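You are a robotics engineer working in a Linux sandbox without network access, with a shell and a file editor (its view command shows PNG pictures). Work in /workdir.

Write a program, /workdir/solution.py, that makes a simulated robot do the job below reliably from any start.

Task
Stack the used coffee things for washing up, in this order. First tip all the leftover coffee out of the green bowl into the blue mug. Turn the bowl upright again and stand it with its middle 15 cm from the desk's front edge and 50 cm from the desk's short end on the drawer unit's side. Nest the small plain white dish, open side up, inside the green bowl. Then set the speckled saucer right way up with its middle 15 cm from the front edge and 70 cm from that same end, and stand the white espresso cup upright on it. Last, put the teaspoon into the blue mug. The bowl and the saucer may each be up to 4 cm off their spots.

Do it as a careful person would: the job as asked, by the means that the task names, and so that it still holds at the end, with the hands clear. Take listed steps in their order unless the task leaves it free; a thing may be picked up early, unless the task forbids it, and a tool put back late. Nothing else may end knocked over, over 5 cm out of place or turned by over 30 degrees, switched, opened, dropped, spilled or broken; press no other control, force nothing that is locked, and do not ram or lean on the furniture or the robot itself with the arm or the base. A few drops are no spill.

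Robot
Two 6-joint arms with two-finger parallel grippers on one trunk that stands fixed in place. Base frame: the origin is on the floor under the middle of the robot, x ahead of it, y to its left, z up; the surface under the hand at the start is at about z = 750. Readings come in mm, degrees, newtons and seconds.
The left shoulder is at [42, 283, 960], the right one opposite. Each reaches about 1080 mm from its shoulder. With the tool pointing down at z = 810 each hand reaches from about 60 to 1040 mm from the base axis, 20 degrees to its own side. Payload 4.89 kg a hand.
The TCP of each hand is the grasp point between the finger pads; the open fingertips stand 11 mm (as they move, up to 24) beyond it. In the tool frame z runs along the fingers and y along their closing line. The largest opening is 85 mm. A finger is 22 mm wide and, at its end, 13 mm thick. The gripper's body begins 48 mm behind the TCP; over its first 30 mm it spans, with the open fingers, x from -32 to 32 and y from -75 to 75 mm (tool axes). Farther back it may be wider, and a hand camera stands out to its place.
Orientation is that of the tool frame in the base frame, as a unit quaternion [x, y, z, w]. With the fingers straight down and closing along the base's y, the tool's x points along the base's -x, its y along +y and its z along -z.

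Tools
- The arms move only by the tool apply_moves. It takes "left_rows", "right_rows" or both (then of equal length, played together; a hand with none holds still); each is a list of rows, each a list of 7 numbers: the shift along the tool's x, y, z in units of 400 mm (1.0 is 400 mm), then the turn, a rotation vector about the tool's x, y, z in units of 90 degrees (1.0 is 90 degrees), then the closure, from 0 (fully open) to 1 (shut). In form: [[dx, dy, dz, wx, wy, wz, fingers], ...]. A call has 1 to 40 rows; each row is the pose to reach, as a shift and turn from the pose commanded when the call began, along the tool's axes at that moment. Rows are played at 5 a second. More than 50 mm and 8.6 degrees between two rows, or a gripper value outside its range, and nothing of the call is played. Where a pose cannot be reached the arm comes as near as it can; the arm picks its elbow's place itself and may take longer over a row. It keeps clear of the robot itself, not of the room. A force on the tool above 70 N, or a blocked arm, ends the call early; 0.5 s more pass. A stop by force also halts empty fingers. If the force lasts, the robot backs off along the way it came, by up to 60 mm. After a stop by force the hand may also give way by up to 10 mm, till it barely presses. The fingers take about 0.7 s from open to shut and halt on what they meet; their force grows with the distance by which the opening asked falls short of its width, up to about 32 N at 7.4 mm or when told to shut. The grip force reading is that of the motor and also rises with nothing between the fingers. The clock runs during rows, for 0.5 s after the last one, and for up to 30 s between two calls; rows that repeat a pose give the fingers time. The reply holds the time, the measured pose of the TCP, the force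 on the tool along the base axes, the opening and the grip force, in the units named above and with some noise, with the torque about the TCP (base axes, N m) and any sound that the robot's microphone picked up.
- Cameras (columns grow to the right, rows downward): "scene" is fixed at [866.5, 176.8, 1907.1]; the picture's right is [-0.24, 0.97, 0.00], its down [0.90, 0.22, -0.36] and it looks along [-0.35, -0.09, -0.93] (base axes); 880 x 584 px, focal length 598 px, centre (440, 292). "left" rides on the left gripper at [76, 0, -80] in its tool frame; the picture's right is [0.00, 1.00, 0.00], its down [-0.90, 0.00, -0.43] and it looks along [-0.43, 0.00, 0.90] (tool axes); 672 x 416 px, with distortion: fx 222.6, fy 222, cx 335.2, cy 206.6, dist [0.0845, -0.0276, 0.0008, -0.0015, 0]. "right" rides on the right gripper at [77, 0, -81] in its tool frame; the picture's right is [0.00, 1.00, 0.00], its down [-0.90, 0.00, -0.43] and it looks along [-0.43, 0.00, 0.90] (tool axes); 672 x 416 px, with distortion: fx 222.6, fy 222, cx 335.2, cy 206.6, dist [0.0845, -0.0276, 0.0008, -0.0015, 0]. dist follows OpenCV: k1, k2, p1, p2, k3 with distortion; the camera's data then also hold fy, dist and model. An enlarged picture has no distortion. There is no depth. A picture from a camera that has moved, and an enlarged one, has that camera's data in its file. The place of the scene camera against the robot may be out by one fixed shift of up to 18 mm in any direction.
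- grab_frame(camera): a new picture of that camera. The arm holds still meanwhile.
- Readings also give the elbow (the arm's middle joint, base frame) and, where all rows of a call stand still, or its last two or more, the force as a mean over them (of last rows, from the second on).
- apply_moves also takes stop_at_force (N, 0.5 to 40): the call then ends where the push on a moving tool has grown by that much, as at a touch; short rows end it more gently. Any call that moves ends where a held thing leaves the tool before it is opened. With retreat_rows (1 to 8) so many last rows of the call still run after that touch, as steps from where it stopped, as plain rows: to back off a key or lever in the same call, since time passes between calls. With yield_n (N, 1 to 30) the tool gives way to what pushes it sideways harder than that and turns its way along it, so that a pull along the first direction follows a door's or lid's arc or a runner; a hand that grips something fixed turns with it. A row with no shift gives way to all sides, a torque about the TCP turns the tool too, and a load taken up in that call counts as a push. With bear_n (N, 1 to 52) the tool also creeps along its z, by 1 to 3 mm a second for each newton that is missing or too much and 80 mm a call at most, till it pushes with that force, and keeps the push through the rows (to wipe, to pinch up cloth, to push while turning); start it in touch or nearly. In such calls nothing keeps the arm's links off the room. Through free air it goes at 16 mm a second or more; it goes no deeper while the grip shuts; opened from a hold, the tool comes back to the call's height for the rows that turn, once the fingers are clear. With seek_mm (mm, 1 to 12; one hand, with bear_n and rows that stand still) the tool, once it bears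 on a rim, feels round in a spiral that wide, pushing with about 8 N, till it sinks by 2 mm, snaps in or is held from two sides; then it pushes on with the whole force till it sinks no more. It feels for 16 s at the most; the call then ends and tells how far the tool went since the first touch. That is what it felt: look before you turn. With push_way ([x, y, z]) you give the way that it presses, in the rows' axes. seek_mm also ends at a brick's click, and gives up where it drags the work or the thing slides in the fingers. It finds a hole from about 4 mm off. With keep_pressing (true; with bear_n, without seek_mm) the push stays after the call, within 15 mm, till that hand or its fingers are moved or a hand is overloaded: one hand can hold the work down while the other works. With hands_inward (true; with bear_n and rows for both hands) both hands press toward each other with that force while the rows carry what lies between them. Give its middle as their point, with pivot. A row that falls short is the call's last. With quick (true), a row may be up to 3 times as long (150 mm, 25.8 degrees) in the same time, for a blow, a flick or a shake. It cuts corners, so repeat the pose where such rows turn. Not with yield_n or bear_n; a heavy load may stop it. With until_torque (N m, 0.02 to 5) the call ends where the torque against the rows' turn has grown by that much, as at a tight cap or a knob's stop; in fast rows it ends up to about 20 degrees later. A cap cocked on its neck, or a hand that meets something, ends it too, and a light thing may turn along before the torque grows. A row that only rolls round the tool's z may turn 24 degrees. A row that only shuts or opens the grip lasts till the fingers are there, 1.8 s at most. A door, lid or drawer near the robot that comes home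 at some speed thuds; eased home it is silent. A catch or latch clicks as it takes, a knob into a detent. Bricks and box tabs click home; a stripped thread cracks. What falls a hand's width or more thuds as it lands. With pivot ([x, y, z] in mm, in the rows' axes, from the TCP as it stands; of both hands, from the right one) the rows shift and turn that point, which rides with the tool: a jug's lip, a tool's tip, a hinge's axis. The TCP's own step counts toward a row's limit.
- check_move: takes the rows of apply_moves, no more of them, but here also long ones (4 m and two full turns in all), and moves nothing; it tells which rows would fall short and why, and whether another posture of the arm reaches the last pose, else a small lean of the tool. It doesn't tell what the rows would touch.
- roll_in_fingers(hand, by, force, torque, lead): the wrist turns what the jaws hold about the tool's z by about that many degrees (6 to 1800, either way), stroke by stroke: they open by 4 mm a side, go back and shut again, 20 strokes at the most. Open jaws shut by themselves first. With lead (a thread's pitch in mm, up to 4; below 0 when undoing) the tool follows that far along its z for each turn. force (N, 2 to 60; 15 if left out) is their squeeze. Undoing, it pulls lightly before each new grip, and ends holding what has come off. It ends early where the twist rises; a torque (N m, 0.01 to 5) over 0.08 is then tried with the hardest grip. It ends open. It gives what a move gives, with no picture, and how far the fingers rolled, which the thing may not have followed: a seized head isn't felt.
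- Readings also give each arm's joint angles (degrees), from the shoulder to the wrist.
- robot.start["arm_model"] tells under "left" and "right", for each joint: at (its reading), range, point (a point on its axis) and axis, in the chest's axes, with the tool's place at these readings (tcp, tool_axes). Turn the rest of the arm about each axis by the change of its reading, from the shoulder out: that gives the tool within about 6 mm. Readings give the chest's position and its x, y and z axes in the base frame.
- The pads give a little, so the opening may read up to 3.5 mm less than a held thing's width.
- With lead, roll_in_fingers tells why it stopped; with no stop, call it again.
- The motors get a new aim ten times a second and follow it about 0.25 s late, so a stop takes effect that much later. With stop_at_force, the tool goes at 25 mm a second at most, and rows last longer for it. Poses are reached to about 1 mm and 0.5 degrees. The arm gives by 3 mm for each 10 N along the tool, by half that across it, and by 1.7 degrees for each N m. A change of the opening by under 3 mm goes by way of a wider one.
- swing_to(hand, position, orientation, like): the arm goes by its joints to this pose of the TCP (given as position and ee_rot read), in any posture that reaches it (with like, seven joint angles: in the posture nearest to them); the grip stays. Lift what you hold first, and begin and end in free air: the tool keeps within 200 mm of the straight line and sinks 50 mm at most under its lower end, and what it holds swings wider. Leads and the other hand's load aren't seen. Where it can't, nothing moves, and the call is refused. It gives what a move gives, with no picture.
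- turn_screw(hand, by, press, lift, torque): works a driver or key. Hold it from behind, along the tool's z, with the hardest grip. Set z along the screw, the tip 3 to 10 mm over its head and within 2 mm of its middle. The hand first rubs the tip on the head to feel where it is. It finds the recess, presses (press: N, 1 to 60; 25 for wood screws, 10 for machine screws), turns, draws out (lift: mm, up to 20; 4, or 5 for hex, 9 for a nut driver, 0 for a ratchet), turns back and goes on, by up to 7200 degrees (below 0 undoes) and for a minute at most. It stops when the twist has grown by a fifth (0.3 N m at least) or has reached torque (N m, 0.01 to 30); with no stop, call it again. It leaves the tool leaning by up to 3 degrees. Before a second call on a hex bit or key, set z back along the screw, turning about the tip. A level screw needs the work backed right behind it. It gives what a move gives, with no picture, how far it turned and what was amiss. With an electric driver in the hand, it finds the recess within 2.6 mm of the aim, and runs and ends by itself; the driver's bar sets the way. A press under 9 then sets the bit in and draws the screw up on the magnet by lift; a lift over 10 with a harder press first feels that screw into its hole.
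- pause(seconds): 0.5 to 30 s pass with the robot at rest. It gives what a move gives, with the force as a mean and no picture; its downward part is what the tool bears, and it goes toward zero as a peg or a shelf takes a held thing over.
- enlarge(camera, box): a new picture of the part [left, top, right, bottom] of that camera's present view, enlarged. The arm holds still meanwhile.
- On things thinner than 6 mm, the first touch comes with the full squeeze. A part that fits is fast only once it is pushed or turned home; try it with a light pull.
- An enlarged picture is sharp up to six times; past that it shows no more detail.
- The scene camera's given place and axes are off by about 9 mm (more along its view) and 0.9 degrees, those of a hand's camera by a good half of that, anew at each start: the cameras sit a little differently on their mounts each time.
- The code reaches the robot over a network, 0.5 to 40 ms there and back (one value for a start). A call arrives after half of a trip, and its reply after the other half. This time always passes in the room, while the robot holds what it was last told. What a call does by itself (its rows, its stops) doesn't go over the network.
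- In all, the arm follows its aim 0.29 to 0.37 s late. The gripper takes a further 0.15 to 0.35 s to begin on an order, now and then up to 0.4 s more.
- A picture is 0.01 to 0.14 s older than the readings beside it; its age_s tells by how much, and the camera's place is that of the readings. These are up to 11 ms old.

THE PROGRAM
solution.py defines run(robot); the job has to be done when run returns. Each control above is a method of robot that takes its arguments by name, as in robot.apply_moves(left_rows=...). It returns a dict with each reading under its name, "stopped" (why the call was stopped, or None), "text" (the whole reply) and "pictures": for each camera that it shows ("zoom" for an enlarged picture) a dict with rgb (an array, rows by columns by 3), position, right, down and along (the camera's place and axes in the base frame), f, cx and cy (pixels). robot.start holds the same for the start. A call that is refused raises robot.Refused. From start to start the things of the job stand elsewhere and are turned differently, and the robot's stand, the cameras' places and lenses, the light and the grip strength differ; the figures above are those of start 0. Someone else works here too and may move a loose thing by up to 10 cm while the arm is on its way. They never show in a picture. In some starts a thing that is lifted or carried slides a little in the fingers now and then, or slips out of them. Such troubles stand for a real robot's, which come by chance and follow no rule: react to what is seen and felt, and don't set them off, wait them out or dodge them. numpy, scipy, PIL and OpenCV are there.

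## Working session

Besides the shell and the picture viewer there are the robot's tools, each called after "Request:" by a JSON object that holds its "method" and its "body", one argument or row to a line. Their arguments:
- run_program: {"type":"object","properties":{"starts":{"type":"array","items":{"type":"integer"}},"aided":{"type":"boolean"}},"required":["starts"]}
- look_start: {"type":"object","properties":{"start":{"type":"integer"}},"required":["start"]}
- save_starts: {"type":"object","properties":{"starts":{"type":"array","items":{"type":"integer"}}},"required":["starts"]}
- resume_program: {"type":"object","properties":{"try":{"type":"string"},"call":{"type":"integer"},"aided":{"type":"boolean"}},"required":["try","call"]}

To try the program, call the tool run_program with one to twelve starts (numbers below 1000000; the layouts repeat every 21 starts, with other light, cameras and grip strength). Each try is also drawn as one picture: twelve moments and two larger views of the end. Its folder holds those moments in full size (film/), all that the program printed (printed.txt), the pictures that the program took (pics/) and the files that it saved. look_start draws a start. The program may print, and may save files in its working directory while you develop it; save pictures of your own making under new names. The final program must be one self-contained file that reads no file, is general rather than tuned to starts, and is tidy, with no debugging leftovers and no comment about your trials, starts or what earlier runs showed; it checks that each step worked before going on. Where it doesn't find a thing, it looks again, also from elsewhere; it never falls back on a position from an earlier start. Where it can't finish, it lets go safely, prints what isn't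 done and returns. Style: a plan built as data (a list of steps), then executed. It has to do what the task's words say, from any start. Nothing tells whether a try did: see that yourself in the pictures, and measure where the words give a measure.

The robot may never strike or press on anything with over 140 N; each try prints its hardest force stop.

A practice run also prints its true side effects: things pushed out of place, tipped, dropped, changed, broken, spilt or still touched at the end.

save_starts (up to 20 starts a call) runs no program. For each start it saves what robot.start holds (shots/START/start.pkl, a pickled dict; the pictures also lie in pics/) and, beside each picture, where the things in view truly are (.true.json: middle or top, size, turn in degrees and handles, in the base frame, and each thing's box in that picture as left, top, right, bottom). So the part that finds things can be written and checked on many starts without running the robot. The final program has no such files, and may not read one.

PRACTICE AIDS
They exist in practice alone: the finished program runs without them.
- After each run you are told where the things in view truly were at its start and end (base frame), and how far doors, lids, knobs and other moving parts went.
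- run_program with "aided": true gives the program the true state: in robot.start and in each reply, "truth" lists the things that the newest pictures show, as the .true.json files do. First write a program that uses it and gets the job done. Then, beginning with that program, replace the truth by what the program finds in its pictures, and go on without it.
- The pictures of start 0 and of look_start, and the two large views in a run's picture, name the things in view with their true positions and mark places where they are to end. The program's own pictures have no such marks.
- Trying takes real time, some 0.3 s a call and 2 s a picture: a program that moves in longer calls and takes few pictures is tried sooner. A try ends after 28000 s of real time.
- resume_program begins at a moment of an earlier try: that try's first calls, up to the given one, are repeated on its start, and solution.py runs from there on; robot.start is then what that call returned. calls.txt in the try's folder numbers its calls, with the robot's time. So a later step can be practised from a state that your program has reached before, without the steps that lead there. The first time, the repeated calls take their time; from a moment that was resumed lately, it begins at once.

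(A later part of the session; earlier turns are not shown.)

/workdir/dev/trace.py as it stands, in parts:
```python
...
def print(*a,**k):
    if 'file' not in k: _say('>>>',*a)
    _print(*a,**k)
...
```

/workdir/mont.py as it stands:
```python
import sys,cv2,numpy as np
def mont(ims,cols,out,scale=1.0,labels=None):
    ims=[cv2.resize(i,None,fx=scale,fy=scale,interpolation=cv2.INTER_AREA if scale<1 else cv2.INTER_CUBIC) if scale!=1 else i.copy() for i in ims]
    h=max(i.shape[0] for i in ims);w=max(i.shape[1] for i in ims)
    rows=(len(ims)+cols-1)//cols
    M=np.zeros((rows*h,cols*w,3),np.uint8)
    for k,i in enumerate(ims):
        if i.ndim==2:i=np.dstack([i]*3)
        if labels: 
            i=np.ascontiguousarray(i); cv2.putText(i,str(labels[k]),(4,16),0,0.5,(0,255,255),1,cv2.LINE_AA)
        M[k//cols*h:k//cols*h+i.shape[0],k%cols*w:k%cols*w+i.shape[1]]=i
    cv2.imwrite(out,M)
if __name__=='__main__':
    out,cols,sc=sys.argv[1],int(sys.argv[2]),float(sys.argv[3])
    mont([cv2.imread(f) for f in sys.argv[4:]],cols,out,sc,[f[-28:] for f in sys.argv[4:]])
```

Request:
{"method": "run_program", "body": {
  "starts": [512,513,514,515,516,517,518,519,520,521,522,523]
}}

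```text
start 512: the program ran to its end; ended at 294 s after 130 calls; force stops 0; side effects: none; picture: runs/043_start512/film.png
truly, at the start (base frame, mm): slop bowl middle [620.0, 105.0, 779.0], turned -90.0 degrees; mug middle [386.0, -265.0, 797.0], turned -112.0 degrees; side desk top top [500.0, 150.0, 750.0], turned -90.0 degrees; sugar dish middle [835.0, 260.0, 765.0], turned -90.0 degrees; saucer middle [745.0, -25.0, 758.0], turned -90.0 degrees; espresso cup middle [860.0, -100.0, 778.0], turned -130.0 degrees; teaspoon middle [893.0, 139.0, 757.0], turned -134.0 degrees; tuner power button middle [597.0, -202.0, 770.0], slid to -0.0 (shut 0.0, open 2.0)
truly, at the end (base frame, mm): slop bowl middle [446.0, 203.0, 779.0], turned -134.0 degrees; mug middle [387.0, -265.0, 797.0], turned -112.0 degrees; side desk top top [500.0, 150.0, 750.0], turned -90.0 degrees; sugar dish middle [446.0, 203.0, 769.0], turned -45.0 degrees; saucer middle [447.0, 1.0, 758.0], turned -163.0 degrees; espresso cup middle [449.0, -9.0, 783.0], turned -75.0 degrees; teaspoon middle [378.0, -255.0, 818.0], turned 24.0 degrees; a tuning key middle [419.0, -599.0, 773.0], turned to -0.0 degrees (shut 0.0, open 540.0); e tuning key middle [408.0, -651.0, 773.0], turned to -0.0 degrees (shut 0.0, open 540.0); d tuning key middle [506.0, -588.0, 773.0], turned to 0.0 degrees (shut 0.0, open 540.0); g tuning key middle [519.0, -643.0, 773.0], turned to 0.0 degrees (shut 0.0, open 540.0)
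truly, parts that move: tuner power button slides from 0 (shut) to 2 (open) mm: -0 at the start, -0 to -0 on the way, -0 at the end; a tuning key turns from 0 (shut) to 540 (open) degrees: -0 at the start, -0 to -0 on the way, -0 at the end; e tuning key turns from 0 (shut) to 540 (open) degrees: -0 at the start, -0 to -0 on the way, -0 at the end; d tuning key turns from 0 (shut) to 540 (open) degrees: 0 at the start, 0 to 0 on the way, 0 at the end; g tuning key turns from 0 (shut) to 540 (open) degrees: 0 at the start, 0 to 0 on the way, 0 at the end; bass c piano key slides from 0 (shut) to 6 (open) mm: -0 at the start, -0 to -0 on the way, -0 at the end; top drawer unit drawer slides from 0 (shut) to 455 (open) mm: 0 at the start, 0 to 0 on the way, 0 at the end; desk lamp switch slides from 0 (shut) to 2 (open) mm: -0 at the start, -0 to -0 on the way, -0 at the end
done: tip the coffee out of the green bowl into the blue mug
done: stand the green bowl 15 cm from the front edge and 50 cm from the end
done: stand the white dish in the green bowl
done: stand the saucer 15 cm from the front edge and 70 cm from the end
done: stand the espresso cup in the saucer
done: put the teaspoon into the blue mug
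done: look over the stacks once more

start 513: the program ran to its end; ended at 279 s after 129 calls; force stops 0; side effects: none; picture: runs/043_start513/film.png
truly, at the start (base frame, mm): slop bowl middle [670.0, 105.0, 779.0], turned -90.0 degrees; mug middle [489.0, -188.0, 797.0], turned 71.0 degrees; side desk top top [550.0, 150.0, 750.0], turned -90.0 degrees; sugar dish middle [885.0, 260.0, 765.0], turned -90.0 degrees; saucer middle [795.0, -25.0, 758.0], turned -90.0 degrees; espresso cup middle [918.0, -117.0, 778.0], turned -79.0 degrees; teaspoon middle [817.0, 86.0, 757.0], turned -167.0 degrees; tuner power button middle [647.0, -202.0, 770.0], slid to -0.0 (shut 0.0, open 2.0); chromatic tuner middle [665.0, -170.0, 758.0], turned -96.0 degrees
truly, at the end (base frame, mm): slop bowl middle [497.0, 204.0, 779.0], turned -91.0 degrees; mug middle [489.0, -188.0, 797.0], turned 71.0 degrees; side desk top top [550.0, 150.0, 750.0], turned -90.0 degrees; sugar dish middle [496.0, 204.0, 769.0], turned -61.0 degrees; saucer middle [498.0, 2.0, 758.0], turned -91.0 degrees; espresso cup middle [510.0, 1.0, 783.0], turned -14.0 degrees; teaspoon middle [494.0, -218.0, 818.0], turned 135.0 degrees; a tuning key middle [469.0, -599.0, 773.0], turned to -0.0 degrees (shut 0.0, open 540.0); e tuning key middle [458.0, -651.0, 773.0], turned to -0.0 degrees (shut 0.0, open 540.0); d tuning key middle [556.0, -588.0, 773.0], turned to 0.0 degrees (shut 0.0, open 540.0); g tuning key middle [569.0, -643.0, 773.0], turned to 0.0 degrees (shut 0.0, open 540.0)
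truly, parts that move: tuner power button slides from 0 (shut) to 2 (open) mm: -0 at the start, -0 to -0 on the way, -0 at the end; a tuning key turns from 0 (shut) to 540 (open) degrees: -0 at the start, -0 to -0 on the way, -0 at the end; e tuning key turns from 0 (shut) to 540 (open) degrees: -0 at the start, -0 to -0 on the way, -0 at the end; d tuning key turns from 0 (shut) to 540 (open) degrees: 0 at the start, 0 to 0 on the way, 0 at the end; g tuning key turns from 0 (shut) to 540 (open) degrees: 0 at the start, 0 to 0 on the way, 0 at the end; bass c piano key slides from 0 (shut) to 6 (open) mm: -0 at the start, -0 to -0 on the way, -0 at the end; bass d piano key slides from 0 (shut) to 6 (open) mm: -0 at the start, -0 to -0 on the way, -0 at the end; bass c sharp piano key slides from 0 (shut) to 6 (open) mm: -0 at the start, -0 to -0 on the way, -0 at the end
done: tip the coffee out of the green bowl into the blue mug
done: stand the green bowl 15 cm from the front edge and 50 cm from the end
done: stand the white dish in the green bowl
done: stand the saucer 15 cm from the front edge and 70 cm from the end
done: stand the espresso cup in the saucer
done: put the teaspoon into the blue mug
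done: look over the stacks once more

start 514: the program ran to its end; ended at 277 s after 129 calls; force stops 0; side effects: none; picture: runs/043_start514/film.png
truly, at the start (base frame, mm): slop bowl middle [670.0, 105.0, 779.0], turned -90.0 degrees; mug middle [453.0, -155.0, 797.0], turned -69.0 degrees; side desk top top [550.0, 150.0, 750.0], turned -90.0 degrees; sugar dish middle [885.0, 260.0, 765.0], turned -90.0 degrees; saucer middle [795.0, -25.0, 758.0], turned -90.0 degrees; espresso cup middle [910.0, -100.0, 778.0], turned -130.0 degrees; teaspoon middle [889.0, 87.0, 757.0], turned -14.0 degrees; tuner power button middle [647.0, -202.0, 770.0], slid to -0.0 (shut 0.0, open 2.0); chromatic tuner middle [665.0, -170.0, 758.0], turned -96.0 degrees
truly, at the end (base frame, mm): slop bowl middle [496.0, 203.0, 779.0], turned -113.0 degrees; mug middle [453.0, -155.0, 797.0], turned -69.0 degrees; side desk top top [550.0, 150.0, 750.0], turned -90.0 degrees; sugar dish middle [496.0, 205.0, 769.0], turned -29.0 degrees; saucer middle [493.0, -3.0, 758.0], turned -163.0 degrees; espresso cup middle [503.0, -9.0, 783.0], turned -30.0 degrees; teaspoon middle [439.0, -124.0, 818.0], turned -60.0 degrees; a tuning key middle [469.0, -599.0, 773.0], turned to -0.0 degrees (shut 0.0, open 540.0); e tuning key middle [458.0, -651.0, 773.0], turned to -0.0 degrees (shut 0.0, open 540.0); d tuning key middle [556.0, -588.0, 773.0], turned to 0.0 degrees (shut 0.0, open 540.0); g tuning key middle [569.0, -643.0, 773.0], turned to 0.0 degrees (shut 0.0, open 540.0)
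truly, parts that move: tuner power button slides from 0 (shut) to 2 (open) mm: -0 at the start, -0 to -0 on the way, -0 at the end; a tuning key turns from 0 (shut) to 540 (open) degrees: -0 at the start, -0 to -0 on the way, -0 at the end; e tuning key turns from 0 (shut) to 540 (open) degrees: -0 at the start, -0 to -0 on the way, -0 at the end; d tuning key turns from 0 (shut) to 540 (open) degrees: 0 at the start, 0 to 0 on the way, 0 at the end; g tuning key turns from 0 (shut) to 540 (open) degrees: 0 at the start, 0 to 0 on the way, 0 at the end; bass c piano key slides from 0 (shut) to 6 (open) mm: -0 at the start, -0 to -0 on the way, -0 at the end; desk lamp switch slides from 0 (shut) to 2 (open) mm: -0 at the start, -0 to -0 on the way, -0 at the end
done: tip the coffee out of the green bowl into the blue mug
done: stand the green bowl 15 cm from the front edge and 50 cm from the end
done: stand the white dish in the green bowl
done: stand the saucer 15 cm from the front edge and 70 cm from the end
done: stand the espresso cup in the saucer
done: put the teaspoon into the blue mug
done: look over the stacks once more

start 515: the program ran to its end; ended at 275 s after 130 calls; force stops 0; side effects: none; picture: runs/043_start515/film.png
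truly, at the start (base frame, mm): slop bowl middle [690.0, -12.0, 779.0], turned -98.0 degrees; mug middle [725.0, -411.0, 797.0], turned 178.0 degrees; side desk top top [600.0, 50.0, 750.0], turned -90.0 degrees; sugar dish middle [935.0, 160.0, 765.0], turned -90.0 degrees; saucer middle [845.0, -125.0, 758.0], turned -90.0 degrees; espresso cup middle [960.0, -200.0, 778.0], turned -130.0 degrees; teaspoon middle [907.0, 12.0, 757.0], turned 26.0 degrees; tuner power button middle [697.0, -302.0, 770.0], slid to -0.0 (shut 0.0, open 2.0); chromatic tuner middle [715.0, -270.0, 758.0], turned -96.0 degrees; pick middle [701.0, -165.0, 751.0], turned 112.0 degrees; pick middle [796.0, -254.0, 750.0], turned 147.0 degrees; pick middle [809.0, -296.0, 750.0], turned -36.0 degrees
truly, at the end (base frame, mm): slop bowl middle [546.0, 104.0, 779.0], turned 128.0 degrees; mug middle [725.0, -411.0, 797.0], turned 178.0 degrees; side desk top top [600.0, 50.0, 750.0], turned -90.0 degrees; sugar dish middle [545.0, 104.0, 769.0], turned -59.0 degrees; saucer middle [549.0, -96.0, 758.0], turned -61.0 degrees; espresso cup middle [555.0, -105.0, 783.0], turned -60.0 degrees; teaspoon middle [750.0, -395.0, 819.0], turned -102.0 degrees; a tuning key middle [519.0, -699.0, 773.0], turned to -0.0 degrees (shut 0.0, open 540.0); e tuning key middle [508.0, -751.0, 773.0], turned to -0.0 degrees (shut 0.0, open 540.0)
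truly, parts that move: tuner power button slides from 0 (shut) to 2 (open) mm: -0 at the start, -0 to -0 on the way, -0 at the end; a tuning key turns from 0 (shut) to 540 (open) degrees: -0 at the start, -0 to -0 on the way, -0 at the end; e tuning key turns from 0 (shut) to 540 (open) degrees: -0 at the start, -0 to -0 on the way, -0 at the end; bass c piano key slides from 0 (shut) to 6 (open) mm: -0 at the start, -0 to -0 on the way, -0 at the end; bass c sharp piano key slides from 0 (shut) to 6 (open) mm: -0 at the start, -0 to -0 on the way, -0 at the end; bass d piano key slides from 0 (shut) to 6 (open) mm: -0 at the start, -0 to -0 on the way, -0 at the end; bass e piano key slides from 0 (shut) to 6 (open) mm: -0 at the start, -0 to -0 on the way, -0 at the end; bass d sharp piano key slides from 0 (shut) to 6 (open) mm: -0 at the start, -0 to -0 on the way, -0 at the end
done: tip the coffee out of the green bowl into the blue mug
done: stand the green bowl 15 cm from the front edge and 50 cm from the end
done: stand the white dish in the green bowl
done: stand the saucer 15 cm from the front edge and 70 cm from the end
done: stand the espresso cup in the saucer
done: put the teaspoon into the blue mug
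done: look over the stacks once more

start 516: the program ran to its end; ended at 280 s after 129 calls; force stops 0; side effects: none; picture: runs/043_start516/film.png
truly, at the start (base frame, mm): slop bowl middle [653.0, 30.0, 779.0], turned 179.0 degrees; mug middle [420.0, -272.0, 797.0], turned 165.0 degrees; side desk top top [550.0, 100.0, 750.0], turned -90.0 degrees; sugar dish middle [885.0, 210.0, 765.0], turned -90.0 degrees; saucer middle [795.0, -75.0, 758.0], turned -90.0 degrees; espresso cup middle [910.0, -150.0, 778.0], turned -130.0 degrees; teaspoon middle [883.0, 83.0, 757.0], turned -24.0 degrees
truly, at the end (base frame, mm): slop bowl middle [499.0, 152.0, 779.0], turned 131.0 degrees; mug middle [420.0, -272.0, 797.0], turned 165.0 degrees; side desk top top [550.0, 100.0, 750.0], turned -90.0 degrees; sugar dish middle [501.0, 152.0, 769.0], turned -63.0 degrees; saucer middle [500.0, -48.0, 758.0], turned -163.0 degrees; espresso cup middle [502.0, -59.0, 783.0], turned -76.0 degrees; teaspoon middle [421.0, -288.0, 819.0], turned 30.0 degrees; a tuning key middle [469.0, -649.0, 773.0], turned to -0.0 degrees (shut 0.0, open 540.0); e tuning key middle [458.0, -701.0, 773.0], turned to -0.0 degrees (shut 0.0, open 540.0); d tuning key middle [556.0, -638.0, 773.0], turned to 0.0 degrees (shut 0.0, open 540.0); g tuning key middle [569.0, -693.0, 773.0], turned to 0.0 degrees (shut 0.0, open 540.0)
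truly, parts that move: tuner power button slides from 0 (shut) to 2 (open) mm: -0 at the start, -0 to -0 on the way, -0 at the end; a tuning key turns from 0 (shut) to 540 (open) degrees: -0 at the start, -0 to -0 on the way, -0 at the end; d tuning key turns from 0 (shut) to 540 (open) degrees: 0 at the start, 0 to 0 on the way, 0 at the end; bass c piano key slides from 0 (shut) to 6 (open) mm: -0 at the start, -0 to -0 on the way, -0 at the end; top drawer unit drawer slides from 0 (shut) to 455 (open) mm: 0 at the start, 0 to 0 on the way, 0 at the end; desk lamp switch slides from 0 (shut) to 2 (open) mm: -0 at the start, -0 to -0 on the way, -0 at the end; e tuning key turns from 0 (shut) to 540 (open) degrees: -0 at the start, -0 to -0 on the way, -0 at the end; g tuning key turns from 0 (shut) to 540 (open) degrees: 0 at the start, 0 to 0 on the way, 0 at the end
done: tip the coffee out of the green bowl into the blue mug
done: stand the green bowl 15 cm from the front edge and 50 cm from the end
done: stand the white dish in the green bowl
done: stand the saucer 15 cm from the front edge and 70 cm from the end
done: stand the espresso cup in the saucer
done: put the teaspoon into the blue mug
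done: look over the stacks once more

start 517: the program ran to its end; ended at 265 s after 126 calls; force stops 0; side effects: none; picture: runs/043_start517/film.png
truly, at the start (base frame, mm): slop bowl middle [598.0, 2.0, 779.0], turned 1.0 degrees; mug middle [499.0, -280.0, 797.0], turned -94.0 degrees; side desk top top [500.0, 50.0, 750.0], turned -90.0 degrees; sugar dish middle [835.0, 160.0, 765.0], turned -90.0 degrees; saucer middle [745.0, -125.0, 758.0], turned -90.0 degrees; espresso cup middle [860.0, -200.0, 778.0], turned -130.0 degrees; teaspoon middle [826.0, 12.0, 757.0], turned 157.0 degrees; tuner power button middle [597.0, -302.0, 770.0], slid to -0.0 (shut 0.0, open 2.0); chromatic tuner middle [615.0, -270.0, 758.0], turned -96.0 degrees; pick middle [601.0, -165.0, 751.0], turned 112.0 degrees; pick middle [635.0, -142.0, 751.0], turned 9.0 degrees; pick middle [696.0, -254.0, 750.0], turned 147.0 degrees; pick middle [709.0, -296.0, 750.0], turned -36.0 degrees; cleaning cloth middle [678.0, 193.0, 751.0]
truly, at the end (base frame, mm): slop bowl middle [449.0, 103.0, 779.0], turned 15.0 degrees; mug middle [499.0, -280.0, 797.0], turned -93.0 degrees; side desk top top [500.0, 50.0, 750.0], turned -90.0 degrees; sugar dish middle [449.0, 102.0, 769.0], turned -30.0 degrees; saucer middle [451.0, -99.0, 758.0], turned -91.0 degrees; espresso cup middle [463.0, -104.0, 783.0], turned -27.0 degrees; teaspoon middle [491.0, -277.0, 818.0], turned 60.0 degrees; a tuning key middle [419.0, -699.0, 773.0], turned to -0.0 degrees (shut 0.0, open 540.0); e tuning key middle [408.0, -751.0, 773.0], turned to -0.0 degrees (shut 0.0, open 540.0); d tuning key middle [506.0, -688.0, 773.0], turned to 0.0 degrees (shut 0.0, open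 540.0); g tuning key middle [519.0, -743.0, 773.0], turned to 0.0 degrees (shut 0.0, open 540.0); pencil middle [680.0, 350.0, 754.0], turned 7.0 degrees
truly, parts that move: tuner power button slides from 0 (shut) to 2 (open) mm: -0 at the start, -0 to -0 on the way, -0 at the end; a tuning key turns from 0 (shut) to 540 (open) degrees: -0 at the start, -0 to -0 on the way, -0 at the end; e tuning key turns from 0 (shut) to 540 (open) degrees: -0 at the start, -0 to -0 on the way, -0 at the end; d tuning key turns from 0 (shut) to 540 (open) degrees: 0 at the start, 0 to 0 on the way, 0 at the end; g tuning key turns from 0 (shut) to 540 (open) degrees: 0 at the start, 0 to 0 on the way, 0 at the end; bass c piano key slides from 0 (shut) to 6 (open) mm: -0 at the start, -0 to -0 on the way, -0 at the end; bass c sharp piano key slides from 0 (shut) to 6 (open) mm: -0 at the start, -0 to -0 on the way, -0 at the end; bass d piano key slides from 0 (shut) to 6 (open) mm: -0 at the start, -0 to -0 on the way, -0 at the end
done: tip the coffee out of the green bowl into the blue mug
done: stand the green bowl 15 cm from the front edge and 50 cm from the end
done: stand the white dish in the green bowl
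done: stand the saucer 15 cm from the front edge and 70 cm from the end
done: stand the espresso cup in the saucer
done: put the teaspoon into the blue mug
done: look over the stacks once more

start 518: the program ran to its end; ended at 285 s after 129 calls; force stops 0; side effects: none; picture: runs/043_start518/film.png
truly, at the start (base frame, mm): slop bowl middle [670.0, 105.0, 779.0], turned -90.0 degrees; mug middle [405.0, -208.0, 797.0], turned -9.0 degrees; side desk top top [550.0, 150.0, 750.0], turned -90.0 degrees; sugar dish middle [885.0, 261.0, 765.0], turned -90.0 degrees; saucer middle [795.0, -25.0, 758.0], turned -90.0 degrees; espresso cup middle [910.0, -100.0, 778.0], turned -130.0 degrees; teaspoon middle [887.0, 85.0, 757.0], turned -177.0 degrees; tuner power button middle [648.0, -202.0, 770.0], slid to -0.0 (shut 0.0, open 2.0); chromatic tuner middle [665.0, -170.0, 758.0], turned -96.0 degrees; pick middle [651.0, -64.0, 751.0], turned 112.0 degrees; pick middle [685.0, -41.0, 751.0], turned 9.0 degrees; pick middle [746.0, -154.0, 750.0], turned 147.0 degrees; pick middle [759.0, -196.0, 750.0], turned -36.0 degrees
truly, at the end (base frame, mm): slop bowl middle [497.0, 205.0, 779.0], turned -120.0 degrees; mug middle [405.0, -208.0, 797.0], turned -9.0 degrees; side desk top top [550.0, 150.0, 750.0], turned -90.0 degrees; sugar dish middle [498.0, 206.0, 769.0], turned -61.0 degrees; saucer middle [495.0, 5.0, 758.0], turned -164.0 degrees; espresso cup middle [498.0, -8.0, 783.0], turned -76.0 degrees; teaspoon middle [373.0, -210.0, 817.0], turned 30.0 degrees; a tuning key middle [469.0, -599.0, 773.0], turned to -0.0 degrees (shut 0.0, open 540.0); e tuning key middle [458.0, -651.0, 773.0], turned to -0.0 degrees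 (shut 0.0, open 540.0); d tuning key middle [556.0, -588.0, 773.0], turned to 0.0 degrees (shut 0.0, open 540.0); g tuning key middle [569.0, -643.0, 773.0], turned to 0.0 degrees (shut 0.0, open 540.0)
truly, parts that move: tuner power button slides from 0 (shut) to 2 (open) mm: -0 at the start, -0 to -0 on the way, -0 at the end; a tuning key turns from 0 (shut) to 540 (open) degrees: -0 at the start, -0 to -0 on the way, -0 at the end; e tuning key turns from 0 (shut) to 540 (open) degrees: -0 at the start, -0 to -0 on the way, -0 at the end; d tuning key turns from 0 (shut) to 540 (open) degrees: 0 at the start, 0 to 0 on the way, 0 at the end; g tuning key turns from 0 (shut) to 540 (open) degrees: 0 at the start, 0 to 0 on the way, 0 at the end; top drawer unit drawer slides from 0 (shut) to 455 (open) mm: 0 at the start, 0 to 0 on the way, 0 at the end; desk lamp switch slides from 0 (shut) to 2 (open) mm: -0 at the start, -0 to -0 on the way, -0 at the end
done: tip the coffee out of the green bowl into the blue mug
done: stand the green bowl 15 cm from the front edge and 50 cm from the end
done: stand the white dish in the green bowl
done: stand the saucer 15 cm from the front edge and 70 cm from the end
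done: stand the espresso cup in the saucer
done: put the teaspoon into the blue mug
done: look over the stacks once more

start 519: the program ran to its end; ended at 277 s after 129 calls; force stops 0; side effects: none; picture: runs/043_start519/film.png
truly, at the start (base frame, mm): slop bowl middle [620.0, 55.0, 779.0], turned -90.0 degrees; mug middle [425.0, -248.0, 797.0], turned -137.0 degrees; side desk top top [500.0, 100.0, 750.0], turned -90.0 degrees; sugar dish middle [835.0, 210.0, 765.0], turned -90.0 degrees; saucer middle [745.0, -75.0, 758.0], turned -90.0 degrees; espresso cup middle [860.0, -150.0, 778.0], turned -130.0 degrees; teaspoon middle [835.0, 115.0, 757.0], turned 4.0 degrees; tuner power button middle [597.0, -252.0, 770.0], slid to -0.0 (shut 0.0, open 2.0); chromatic tuner middle [615.0, -220.0, 758.0], turned -96.0 degrees; pick middle [696.0, -204.0, 750.0], turned 147.0 degrees; pick middle [709.0, -246.0, 750.0], turned -36.0 degrees; pick middle [601.0, -115.0, 751.0], turned 112.0 degrees
truly, at the end (base frame, mm): slop bowl middle [450.0, 153.0, 779.0], turned -152.0 degrees; mug middle [425.0, -248.0, 797.0], turned -137.0 degrees; side desk top top [500.0, 100.0, 750.0], turned -90.0 degrees; sugar dish middle [451.0, 154.0, 769.0], turned -61.0 degrees; saucer middle [448.0, -46.0, 758.0], turned -178.0 degrees; espresso cup middle [451.0, -55.0, 783.0], turned -60.0 degrees; teaspoon middle [424.0, -248.0, 819.0], turned 30.0 degrees; a tuning key middle [419.0, -649.0, 773.0], turned to -0.0 degrees (shut 0.0, open 540.0); e tuning key middle [408.0, -701.0, 773.0], turned to -0.0 degrees (shut 0.0, open 540.0); d tuning key middle [506.0, -638.0, 773.0], turned to 0.0 degrees (shut 0.0, open 540.0); g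 tuning key middle [519.0, -693.0, 773.0], turned to 0.0 degrees (shut 0.0, open 540.0)
truly, parts that move: tuner power button slides from 0 (shut) to 2 (open) mm: -0 at the start, -0 to -0 on the way, -0 at the end; a tuning key turns from 0 (shut) to 540 (open) degrees: -0 at the start, -0 to -0 on the way, -0 at the end; e tuning key turns from 0 (shut) to 540 (open) degrees: -0 at the start, -0 to -0 on the way, -0 at the end; d tuning key turns from 0 (shut) to 540 (open) degrees: 0 at the start, 0 to 0 on the way, 0 at the end; g tuning key turns from 0 (shut) to 540 (open) degrees: 0 at the start, 0 to 0 on the way, 0 at the end; bass c piano key slides from 0 (shut) to 6 (open) mm: -0 at the start, -0 to -0 on the way, -0 at the end; bass d piano key slides from 0 (shut) to 6 (open) mm: -0 at the start, -0 to -0 on the way, -0 at the end; bass c sharp piano key slides from 0 (shut) to 6 (open) mm: -0 at the start, -0 to -0 on the way, -0 at the end
done: tip the coffee out of the green bowl into the blue mug
done: stand the green bowl 15 cm from the front edge and 50 cm from the end
done: stand the white dish in the green bowl
done: stand the saucer 15 cm from the front edge and 70 cm from the end
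done: stand the espresso cup in the saucer
done: put the teaspoon into the blue mug
done: look over the stacks once more

start 520: the program ran to its end; ended at 267 s after 127 calls; force stops 0; side effects: none; picture: runs/043_start520/film.png
truly, at the start (base frame, mm): slop bowl middle [595.0, -36.0, 779.0], turned -165.0 degrees; mug middle [372.0, -374.0, 797.0], turned 67.0 degrees; side desk top top [500.0, 50.0, 750.0], turned -90.0 degrees; sugar dish middle [835.0, 160.0, 765.0], turned -90.0 degrees; saucer middle [745.0, -125.0, 758.0], turned -90.0 degrees; espresso cup middle [860.0, -200.0, 778.0], turned -130.0 degrees; teaspoon middle [844.0, 1.0, 757.0], turned -179.0 degrees; tuner power button middle [597.0, -302.0, 770.0], slid to -0.0 (shut 0.0, open 2.0); chromatic tuner middle [615.0, -270.0, 758.0], turned -96.0 degrees; bass c piano key middle [740.0, -529.0, 777.0], slid to -0.0 (shut 0.0, open 6.0); bass c sharp piano key middle [760.0, -538.0, 781.0], slid to -0.0 (shut 0.0, open 6.0); bass d piano key middle [740.0, -549.0, 777.0], slid to -0.0 (shut 0.0, open 6.0); pick middle [709.0, -296.0, 750.0], turned -36.0 degrees; bass d sharp piano key middle [761.0, -560.0, 781.0], slid to -0.0 (shut 0.0, open 6.0); bass e piano key middle [741.0, -570.0, 777.0], slid to -0.0 (shut 0.0, open 6.0); pick middle [696.0, -254.0, 750.0], turned 147.0 degrees
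truly, at the end (base frame, mm): slop bowl middle [448.0, 101.0, 779.0], turned 118.0 degrees; mug middle [372.0, -373.0, 797.0], turned 67.0 degrees; side desk top top [500.0, 50.0, 750.0], turned -90.0 degrees; sugar dish middle [449.0, 101.0, 769.0], turned -29.0 degrees; saucer middle [448.0, -100.0, 758.0], turned -91.0 degrees; espresso cup middle [452.0, -112.0, 783.0], turned -71.0 degrees; teaspoon middle [352.0, -402.0, 818.0], turned 42.0 degrees; a tuning key middle [419.0, -699.0, 773.0], turned to -0.0 degrees (shut 0.0, open 540.0); e tuning key middle [408.0, -751.0, 773.0], turned to -0.0 degrees (shut 0.0, open 540.0); d tuning key middle [506.0, -688.0, 773.0], turned to 0.0 degrees (shut 0.0, open 540.0); g tuning key middle [519.0, -743.0, 773.0], turned to 0.0 degrees (shut 0.0, open 540.0); pencil middle [680.0, 350.0, 754.0], turned 7.0 degrees
truly, parts that move: tuner power button slides from 0 (shut) to 2 (open) mm: -0 at the start, -0 to -0 on the way, -0 at the end; bass c piano key slides from 0 (shut) to 6 (open) mm: -0 at the start, -0 to -0 on the way, -0 at the end; bass c sharp piano key slides from 0 (shut) to 6 (open) mm: -0 at the start, -0 to -0 on the way, -0 at the end; bass d piano key slides from 0 (shut) to 6 (open) mm: -0 at the start, -0 to -0 on the way, -0 at the end; bass d sharp piano key slides from 0 (shut) to 6 (open) mm: -0 at the start, -0 to -0 on the way, -0 at the end; bass e piano key slides from 0 (shut) to 6 (open) mm: -0 at the start, -0 to -0 on the way, -0 at the end; a tuning key turns from 0 (shut) to 540 (open) degrees: -0 at the start, -0 to -0 on the way, -0 at the end; d tuning key turns from 0 (shut) to 540 (open) degrees: 0 at the start, 0 to 0 on the way, 0 at the end
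done: tip the coffee out of the green bowl into the blue mug
done: stand the green bowl 15 cm from the front edge and 50 cm from the end
done: stand the white dish in the green bowl
done: stand the saucer 15 cm from the front edge and 70 cm from the end
done: stand the espresso cup in the saucer
done: put the teaspoon into the blue mug
done: look over the stacks once more

start 521: the program ran to its end; ended at 313 s after 147 calls; force stops 0; side effects: none; picture: runs/043_start521/film.png
truly, at the start (base frame, mm): slop bowl middle [670.0, 5.0, 779.0], turned -90.0 degrees; mug middle [405.0, -294.0, 797.0], turned 29.0 degrees; side desk top top [550.0, 50.0, 750.0], turned -90.0 degrees; sugar dish middle [998.0, 37.0, 765.0], turned -22.0 degrees; saucer middle [795.0, -125.0, 758.0], turned -90.0 degrees; espresso cup middle [944.0, -214.0, 778.0], turned -78.0 degrees; teaspoon middle [800.0, -10.0, 757.0], turned -28.0 degrees; chromatic tuner middle [665.0, -270.0, 758.0], turned -96.0 degrees; pick middle [651.0, -164.0, 751.0], turned 112.0 degrees
truly, at the end (base frame, mm): slop bowl middle [500.0, 101.0, 779.0], turned -157.0 degrees; mug middle [405.0, -294.0, 797.0], turned 29.0 degrees; side desk top top [550.0, 50.0, 750.0], turned -90.0 degrees; sugar dish middle [500.0, 98.0, 769.0], turned 36.0 degrees; saucer middle [500.0, -100.0, 758.0], turned -104.0 degrees; espresso cup middle [497.0, -110.0, 783.0], turned -107.0 degrees; teaspoon middle [381.0, -288.0, 818.0], turned -62.0 degrees; a tuning key middle [469.0, -699.0, 773.0], turned to -0.0 degrees (shut 0.0, open 540.0); e tuning key middle [458.0, -751.0, 773.0], turned to -0.0 degrees (shut 0.0, open 540.0); d tuning key middle [556.0, -688.0, 773.0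], turned to 0.0 degrees (shut 0.0, open 540.0)
truly, parts that move: tuner power button slides from 0 (shut) to 2 (open) mm: -0 at the start, -0 to -0 on the way, -0 at the end; a tuning key turns from 0 (shut) to 540 (open) degrees: -0 at the start, -0 to -0 on the way, -0 at the end; e tuning key turns from 0 (shut) to 540 (open) degrees: -0 at the start, -0 to -0 on the way, -0 at the end; top drawer unit drawer slides from 0 (shut) to 455 (open) mm: 0 at the start, 0 to 0 on the way, 0 at the end; d tuning key turns from 0 (shut) to 540 (open) degrees: 0 at the start, 0 to 0 on the way, 0 at the end
done: tip the coffee out of the green bowl into the blue mug
done: stand the green bowl 15 cm from the front edge and 50 cm from the end
done: stand the white dish in the green bowl
stand the saucer 15 cm from the front edge and 70 cm from the end: stopped in row 16 (right hand): the held thing left the tool; the commanded pose is now the measured one
done: stand the saucer 15 cm from the front edge and 70 cm from the end
done: stand the espresso cup in the saucer
done: put the teaspoon into the blue mug
done: look over the stacks once more

start 522: the program ran to its end; ended at 285 s after 130 calls; force stops 0; side effects: none; picture: runs/043_start522/film.png
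truly, at the start (base frame, mm): slop bowl middle [588.0, 36.0, 779.0], turned -169.0 degrees; mug middle [490.0, -331.0, 797.0], turned 143.0 degrees; side desk top top [500.0, 100.0, 750.0], turned -90.0 degrees; sugar dish middle [1028.0, 89.0, 765.0], turned 104.0 degrees; saucer middle [745.0, -75.0, 758.0], turned -90.0 degrees; espresso cup middle [860.0, -150.0, 778.0], turned -130.0 degrees; teaspoon middle [750.0, 40.0, 757.0], turned -28.0 degrees; tuner power button middle [597.0, -252.0, 770.0], slid to -0.0 (shut 0.0, open 2.0)
truly, at the end (base frame, mm): slop bowl middle [446.0, 155.0, 779.0], turned 129.0 degrees; mug middle [490.0, -331.0, 797.0], turned 143.0 degrees; side desk top top [500.0, 100.0, 750.0], turned -90.0 degrees; sugar dish middle [444.0, 154.0, 769.0], turned 159.0 degrees; saucer middle [448.0, -48.0, 758.0], turned -91.0 degrees; espresso cup middle [449.0, -57.0, 783.0], turned -85.0 degrees; teaspoon middle [500.0, -326.0, 818.0], turned -75.0 degrees; a tuning key middle [419.0, -649.0, 773.0], turned to -0.0 degrees (shut 0.0, open 540.0); e tuning key middle [408.0, -701.0, 773.0], turned to -0.0 degrees (shut 0.0, open 540.0); d tuning key middle [506.0, -638.0, 773.0], turned to 0.0 degrees (shut 0.0, open 540.0); g tuning key middle [519.0, -693.0, 773.0], turned to 0.0 degrees (shut 0.0, open 540.0)
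truly, parts that move: tuner power button slides from 0 (shut) to 2 (open) mm: -0 at the start, -0 to -0 on the way, -0 at the end; a tuning key turns from 0 (shut) to 540 (open) degrees: -0 at the start, -0 to -0 on the way, -0 at the end; d tuning key turns from 0 (shut) to 540 (open) degrees: 0 at the start, 0 to 0 on the way, 0 at the end; bass c piano key slides from 0 (shut) to 6 (open) mm: -0 at the start, -0 to -0 on the way, -0 at the end; bass d piano key slides from 0 (shut) to 6 (open) mm: -0 at the start, -0 to -0 on the way, -0 at the end; bass c sharp piano key slides from 0 (shut) to 6 (open) mm: -0 at the start, -0 to -0 on the way, -0 at the end; bass e piano key slides from 0 (shut) to 6 (open) mm: -0 at the start, -0 to -0 on the way, -0 at the end; g tuning key turns from 0 (shut) to 540 (open) degrees: 0 at the start, 0 to 0 on the way, 0 at the end
done: tip the coffee out of the green bowl into the blue mug
done: stand the green bowl 15 cm from the front edge and 50 cm from the end
done: stand the white dish in the green bowl
done: stand the saucer 15 cm from the front edge and 70 cm from the end
done: stand the espresso cup in the saucer
done: put the teaspoon into the blue mug
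done: look over the stacks once more

start 523: the program ran to its end; ended at 396 s after 190 calls; force stops 0; side effects: none; picture: runs/043_start523/film.png
truly, at the start (base frame, mm): slop bowl middle [689.0, -19.0, 779.0], turned -105.0 degrees; mug middle [509.0, -253.0, 797.0], turned 114.0 degrees; side desk top top [600.0, 50.0, 750.0], turned -90.0 degrees; sugar dish middle [935.0, 160.0, 765.0], turned -90.0 degrees; saucer middle [845.0, -125.0, 758.0], turned -90.0 degrees; espresso cup middle [960.0, -200.0, 778.0], turned -130.0 degrees; teaspoon middle [903.0, 23.0, 757.0], turned -133.0 degrees; cleaning cloth middle [778.0, 193.0, 751.0]
truly, at the end (base frame, mm): slop bowl middle [547.0, 105.0, 779.0], turned -114.0 degrees; mug middle [509.0, -253.0, 797.0], turned 114.0 degrees; side desk top top [600.0, 50.0, 750.0], turned -90.0 degrees; sugar dish middle [548.0, 107.0, 769.0], turned -88.0 degrees; saucer middle [547.0, -95.0, 758.0], turned -60.0 degrees; espresso cup middle [553.0, -102.0, 783.0], turned -59.0 degrees; teaspoon middle [508.0, -253.0, 819.0], turned -58.0 degrees; a tuning key middle [519.0, -699.0, 773.0], turned to -0.0 degrees (shut 0.0, open 540.0); e tuning key middle [508.0, -751.0, 773.0], turned to -0.0 degrees (shut 0.0, open 540.0)
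truly, parts that move: tuner power button slides from 0 (shut) to 2 (open) mm: -0 at the start, -0 to -0 on the way, -0 at the end; a tuning key turns from 0 (shut) to 540 (open) degrees: -0 at the start, -0 to -0 on the way, -0 at the end; e tuning key turns from 0 (shut) to 540 (open) degrees: -0 at the start, -0 to -0 on the way, -0 at the end; bass c piano key slides from 0 (shut) to 6 (open) mm: -0 at the start, -0 to -0 on the way, -0 at the end; bass d piano key slides from 0 (shut) to 6 (open) mm: -0 at the start, -0 to -0 on the way, -0 at the end; bass c sharp piano key slides from 0 (shut) to 6 (open) mm: -0 at the start, -0 to -0 on the way, -0 at the end; d tuning key turns from 0 (shut) to 540 (open) degrees: 0 at the start, 0 to 0 on the way, 0 at the end; g tuning key turns from 0 (shut) to 540 (open) degrees: 0 at the start, 0 to 0 on the way, 0 at the end
done: tip the coffee out of the green bowl into the blue mug
done: stand the green bowl 15 cm from the front edge and 50 cm from the end
stand the white dish in the green bowl: the green bowl is not where it was
stand the white dish in the green bowl: the green bowl is not where it was
done: stand the green bowl 15 cm from the front edge and 50 cm from the end
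done: stand the white dish in the green bowl
done: stand the saucer 15 cm from the front edge and 70 cm from the end
done: stand the espresso cup in the saucer
put the teaspoon into the blue mug: stopped in row 5 (right hand): the held thing left the tool; the commanded pose is now the measured one
done: put the teaspoon into the blue mug
done: look over the stacks once more
```

```bash
cd /workdir; ls runs/043_start523/film; cat > dev/ends.py <<'E'
import sys,glob,cv2
sys.path[:0]=['/workdir']
from mont import mont
ims=[];names=[]
for d in sorted(glob.glob('/workdir/runs/'+sys.argv[1]+'*')):
    f=[f for f in sorted(glob.glob(d+'/film/*.png')) if 'end' not in f or True]
    print(d,[x.split('/')[-1] for x in f][-4:]) if not ims else 0
    im=cv2.imread(sorted(glob.glob(d+'/film/[0-9]*.png'))[-1]); ims.append(cv2.resize(im[90:420,190:630],None,fx=1,fy=1)); names.append(d.split('start')[1])
mont(ims,4,'/workdir/v/a.png',0.9,names)
E
python dev/ends.py 043
```

```text
00_0s.png
01_19s.png
02_63s.png
03_89s.png
04_111s.png
05_135s.png
06_161s.png
07_196s.png
08_233s.png
09_289s.png
10_354s.png
11_396s.png
/workdir/runs/043_start512 ['08_192s.png', '09_230s.png', '10_263s.png', '11_294s.png']
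```

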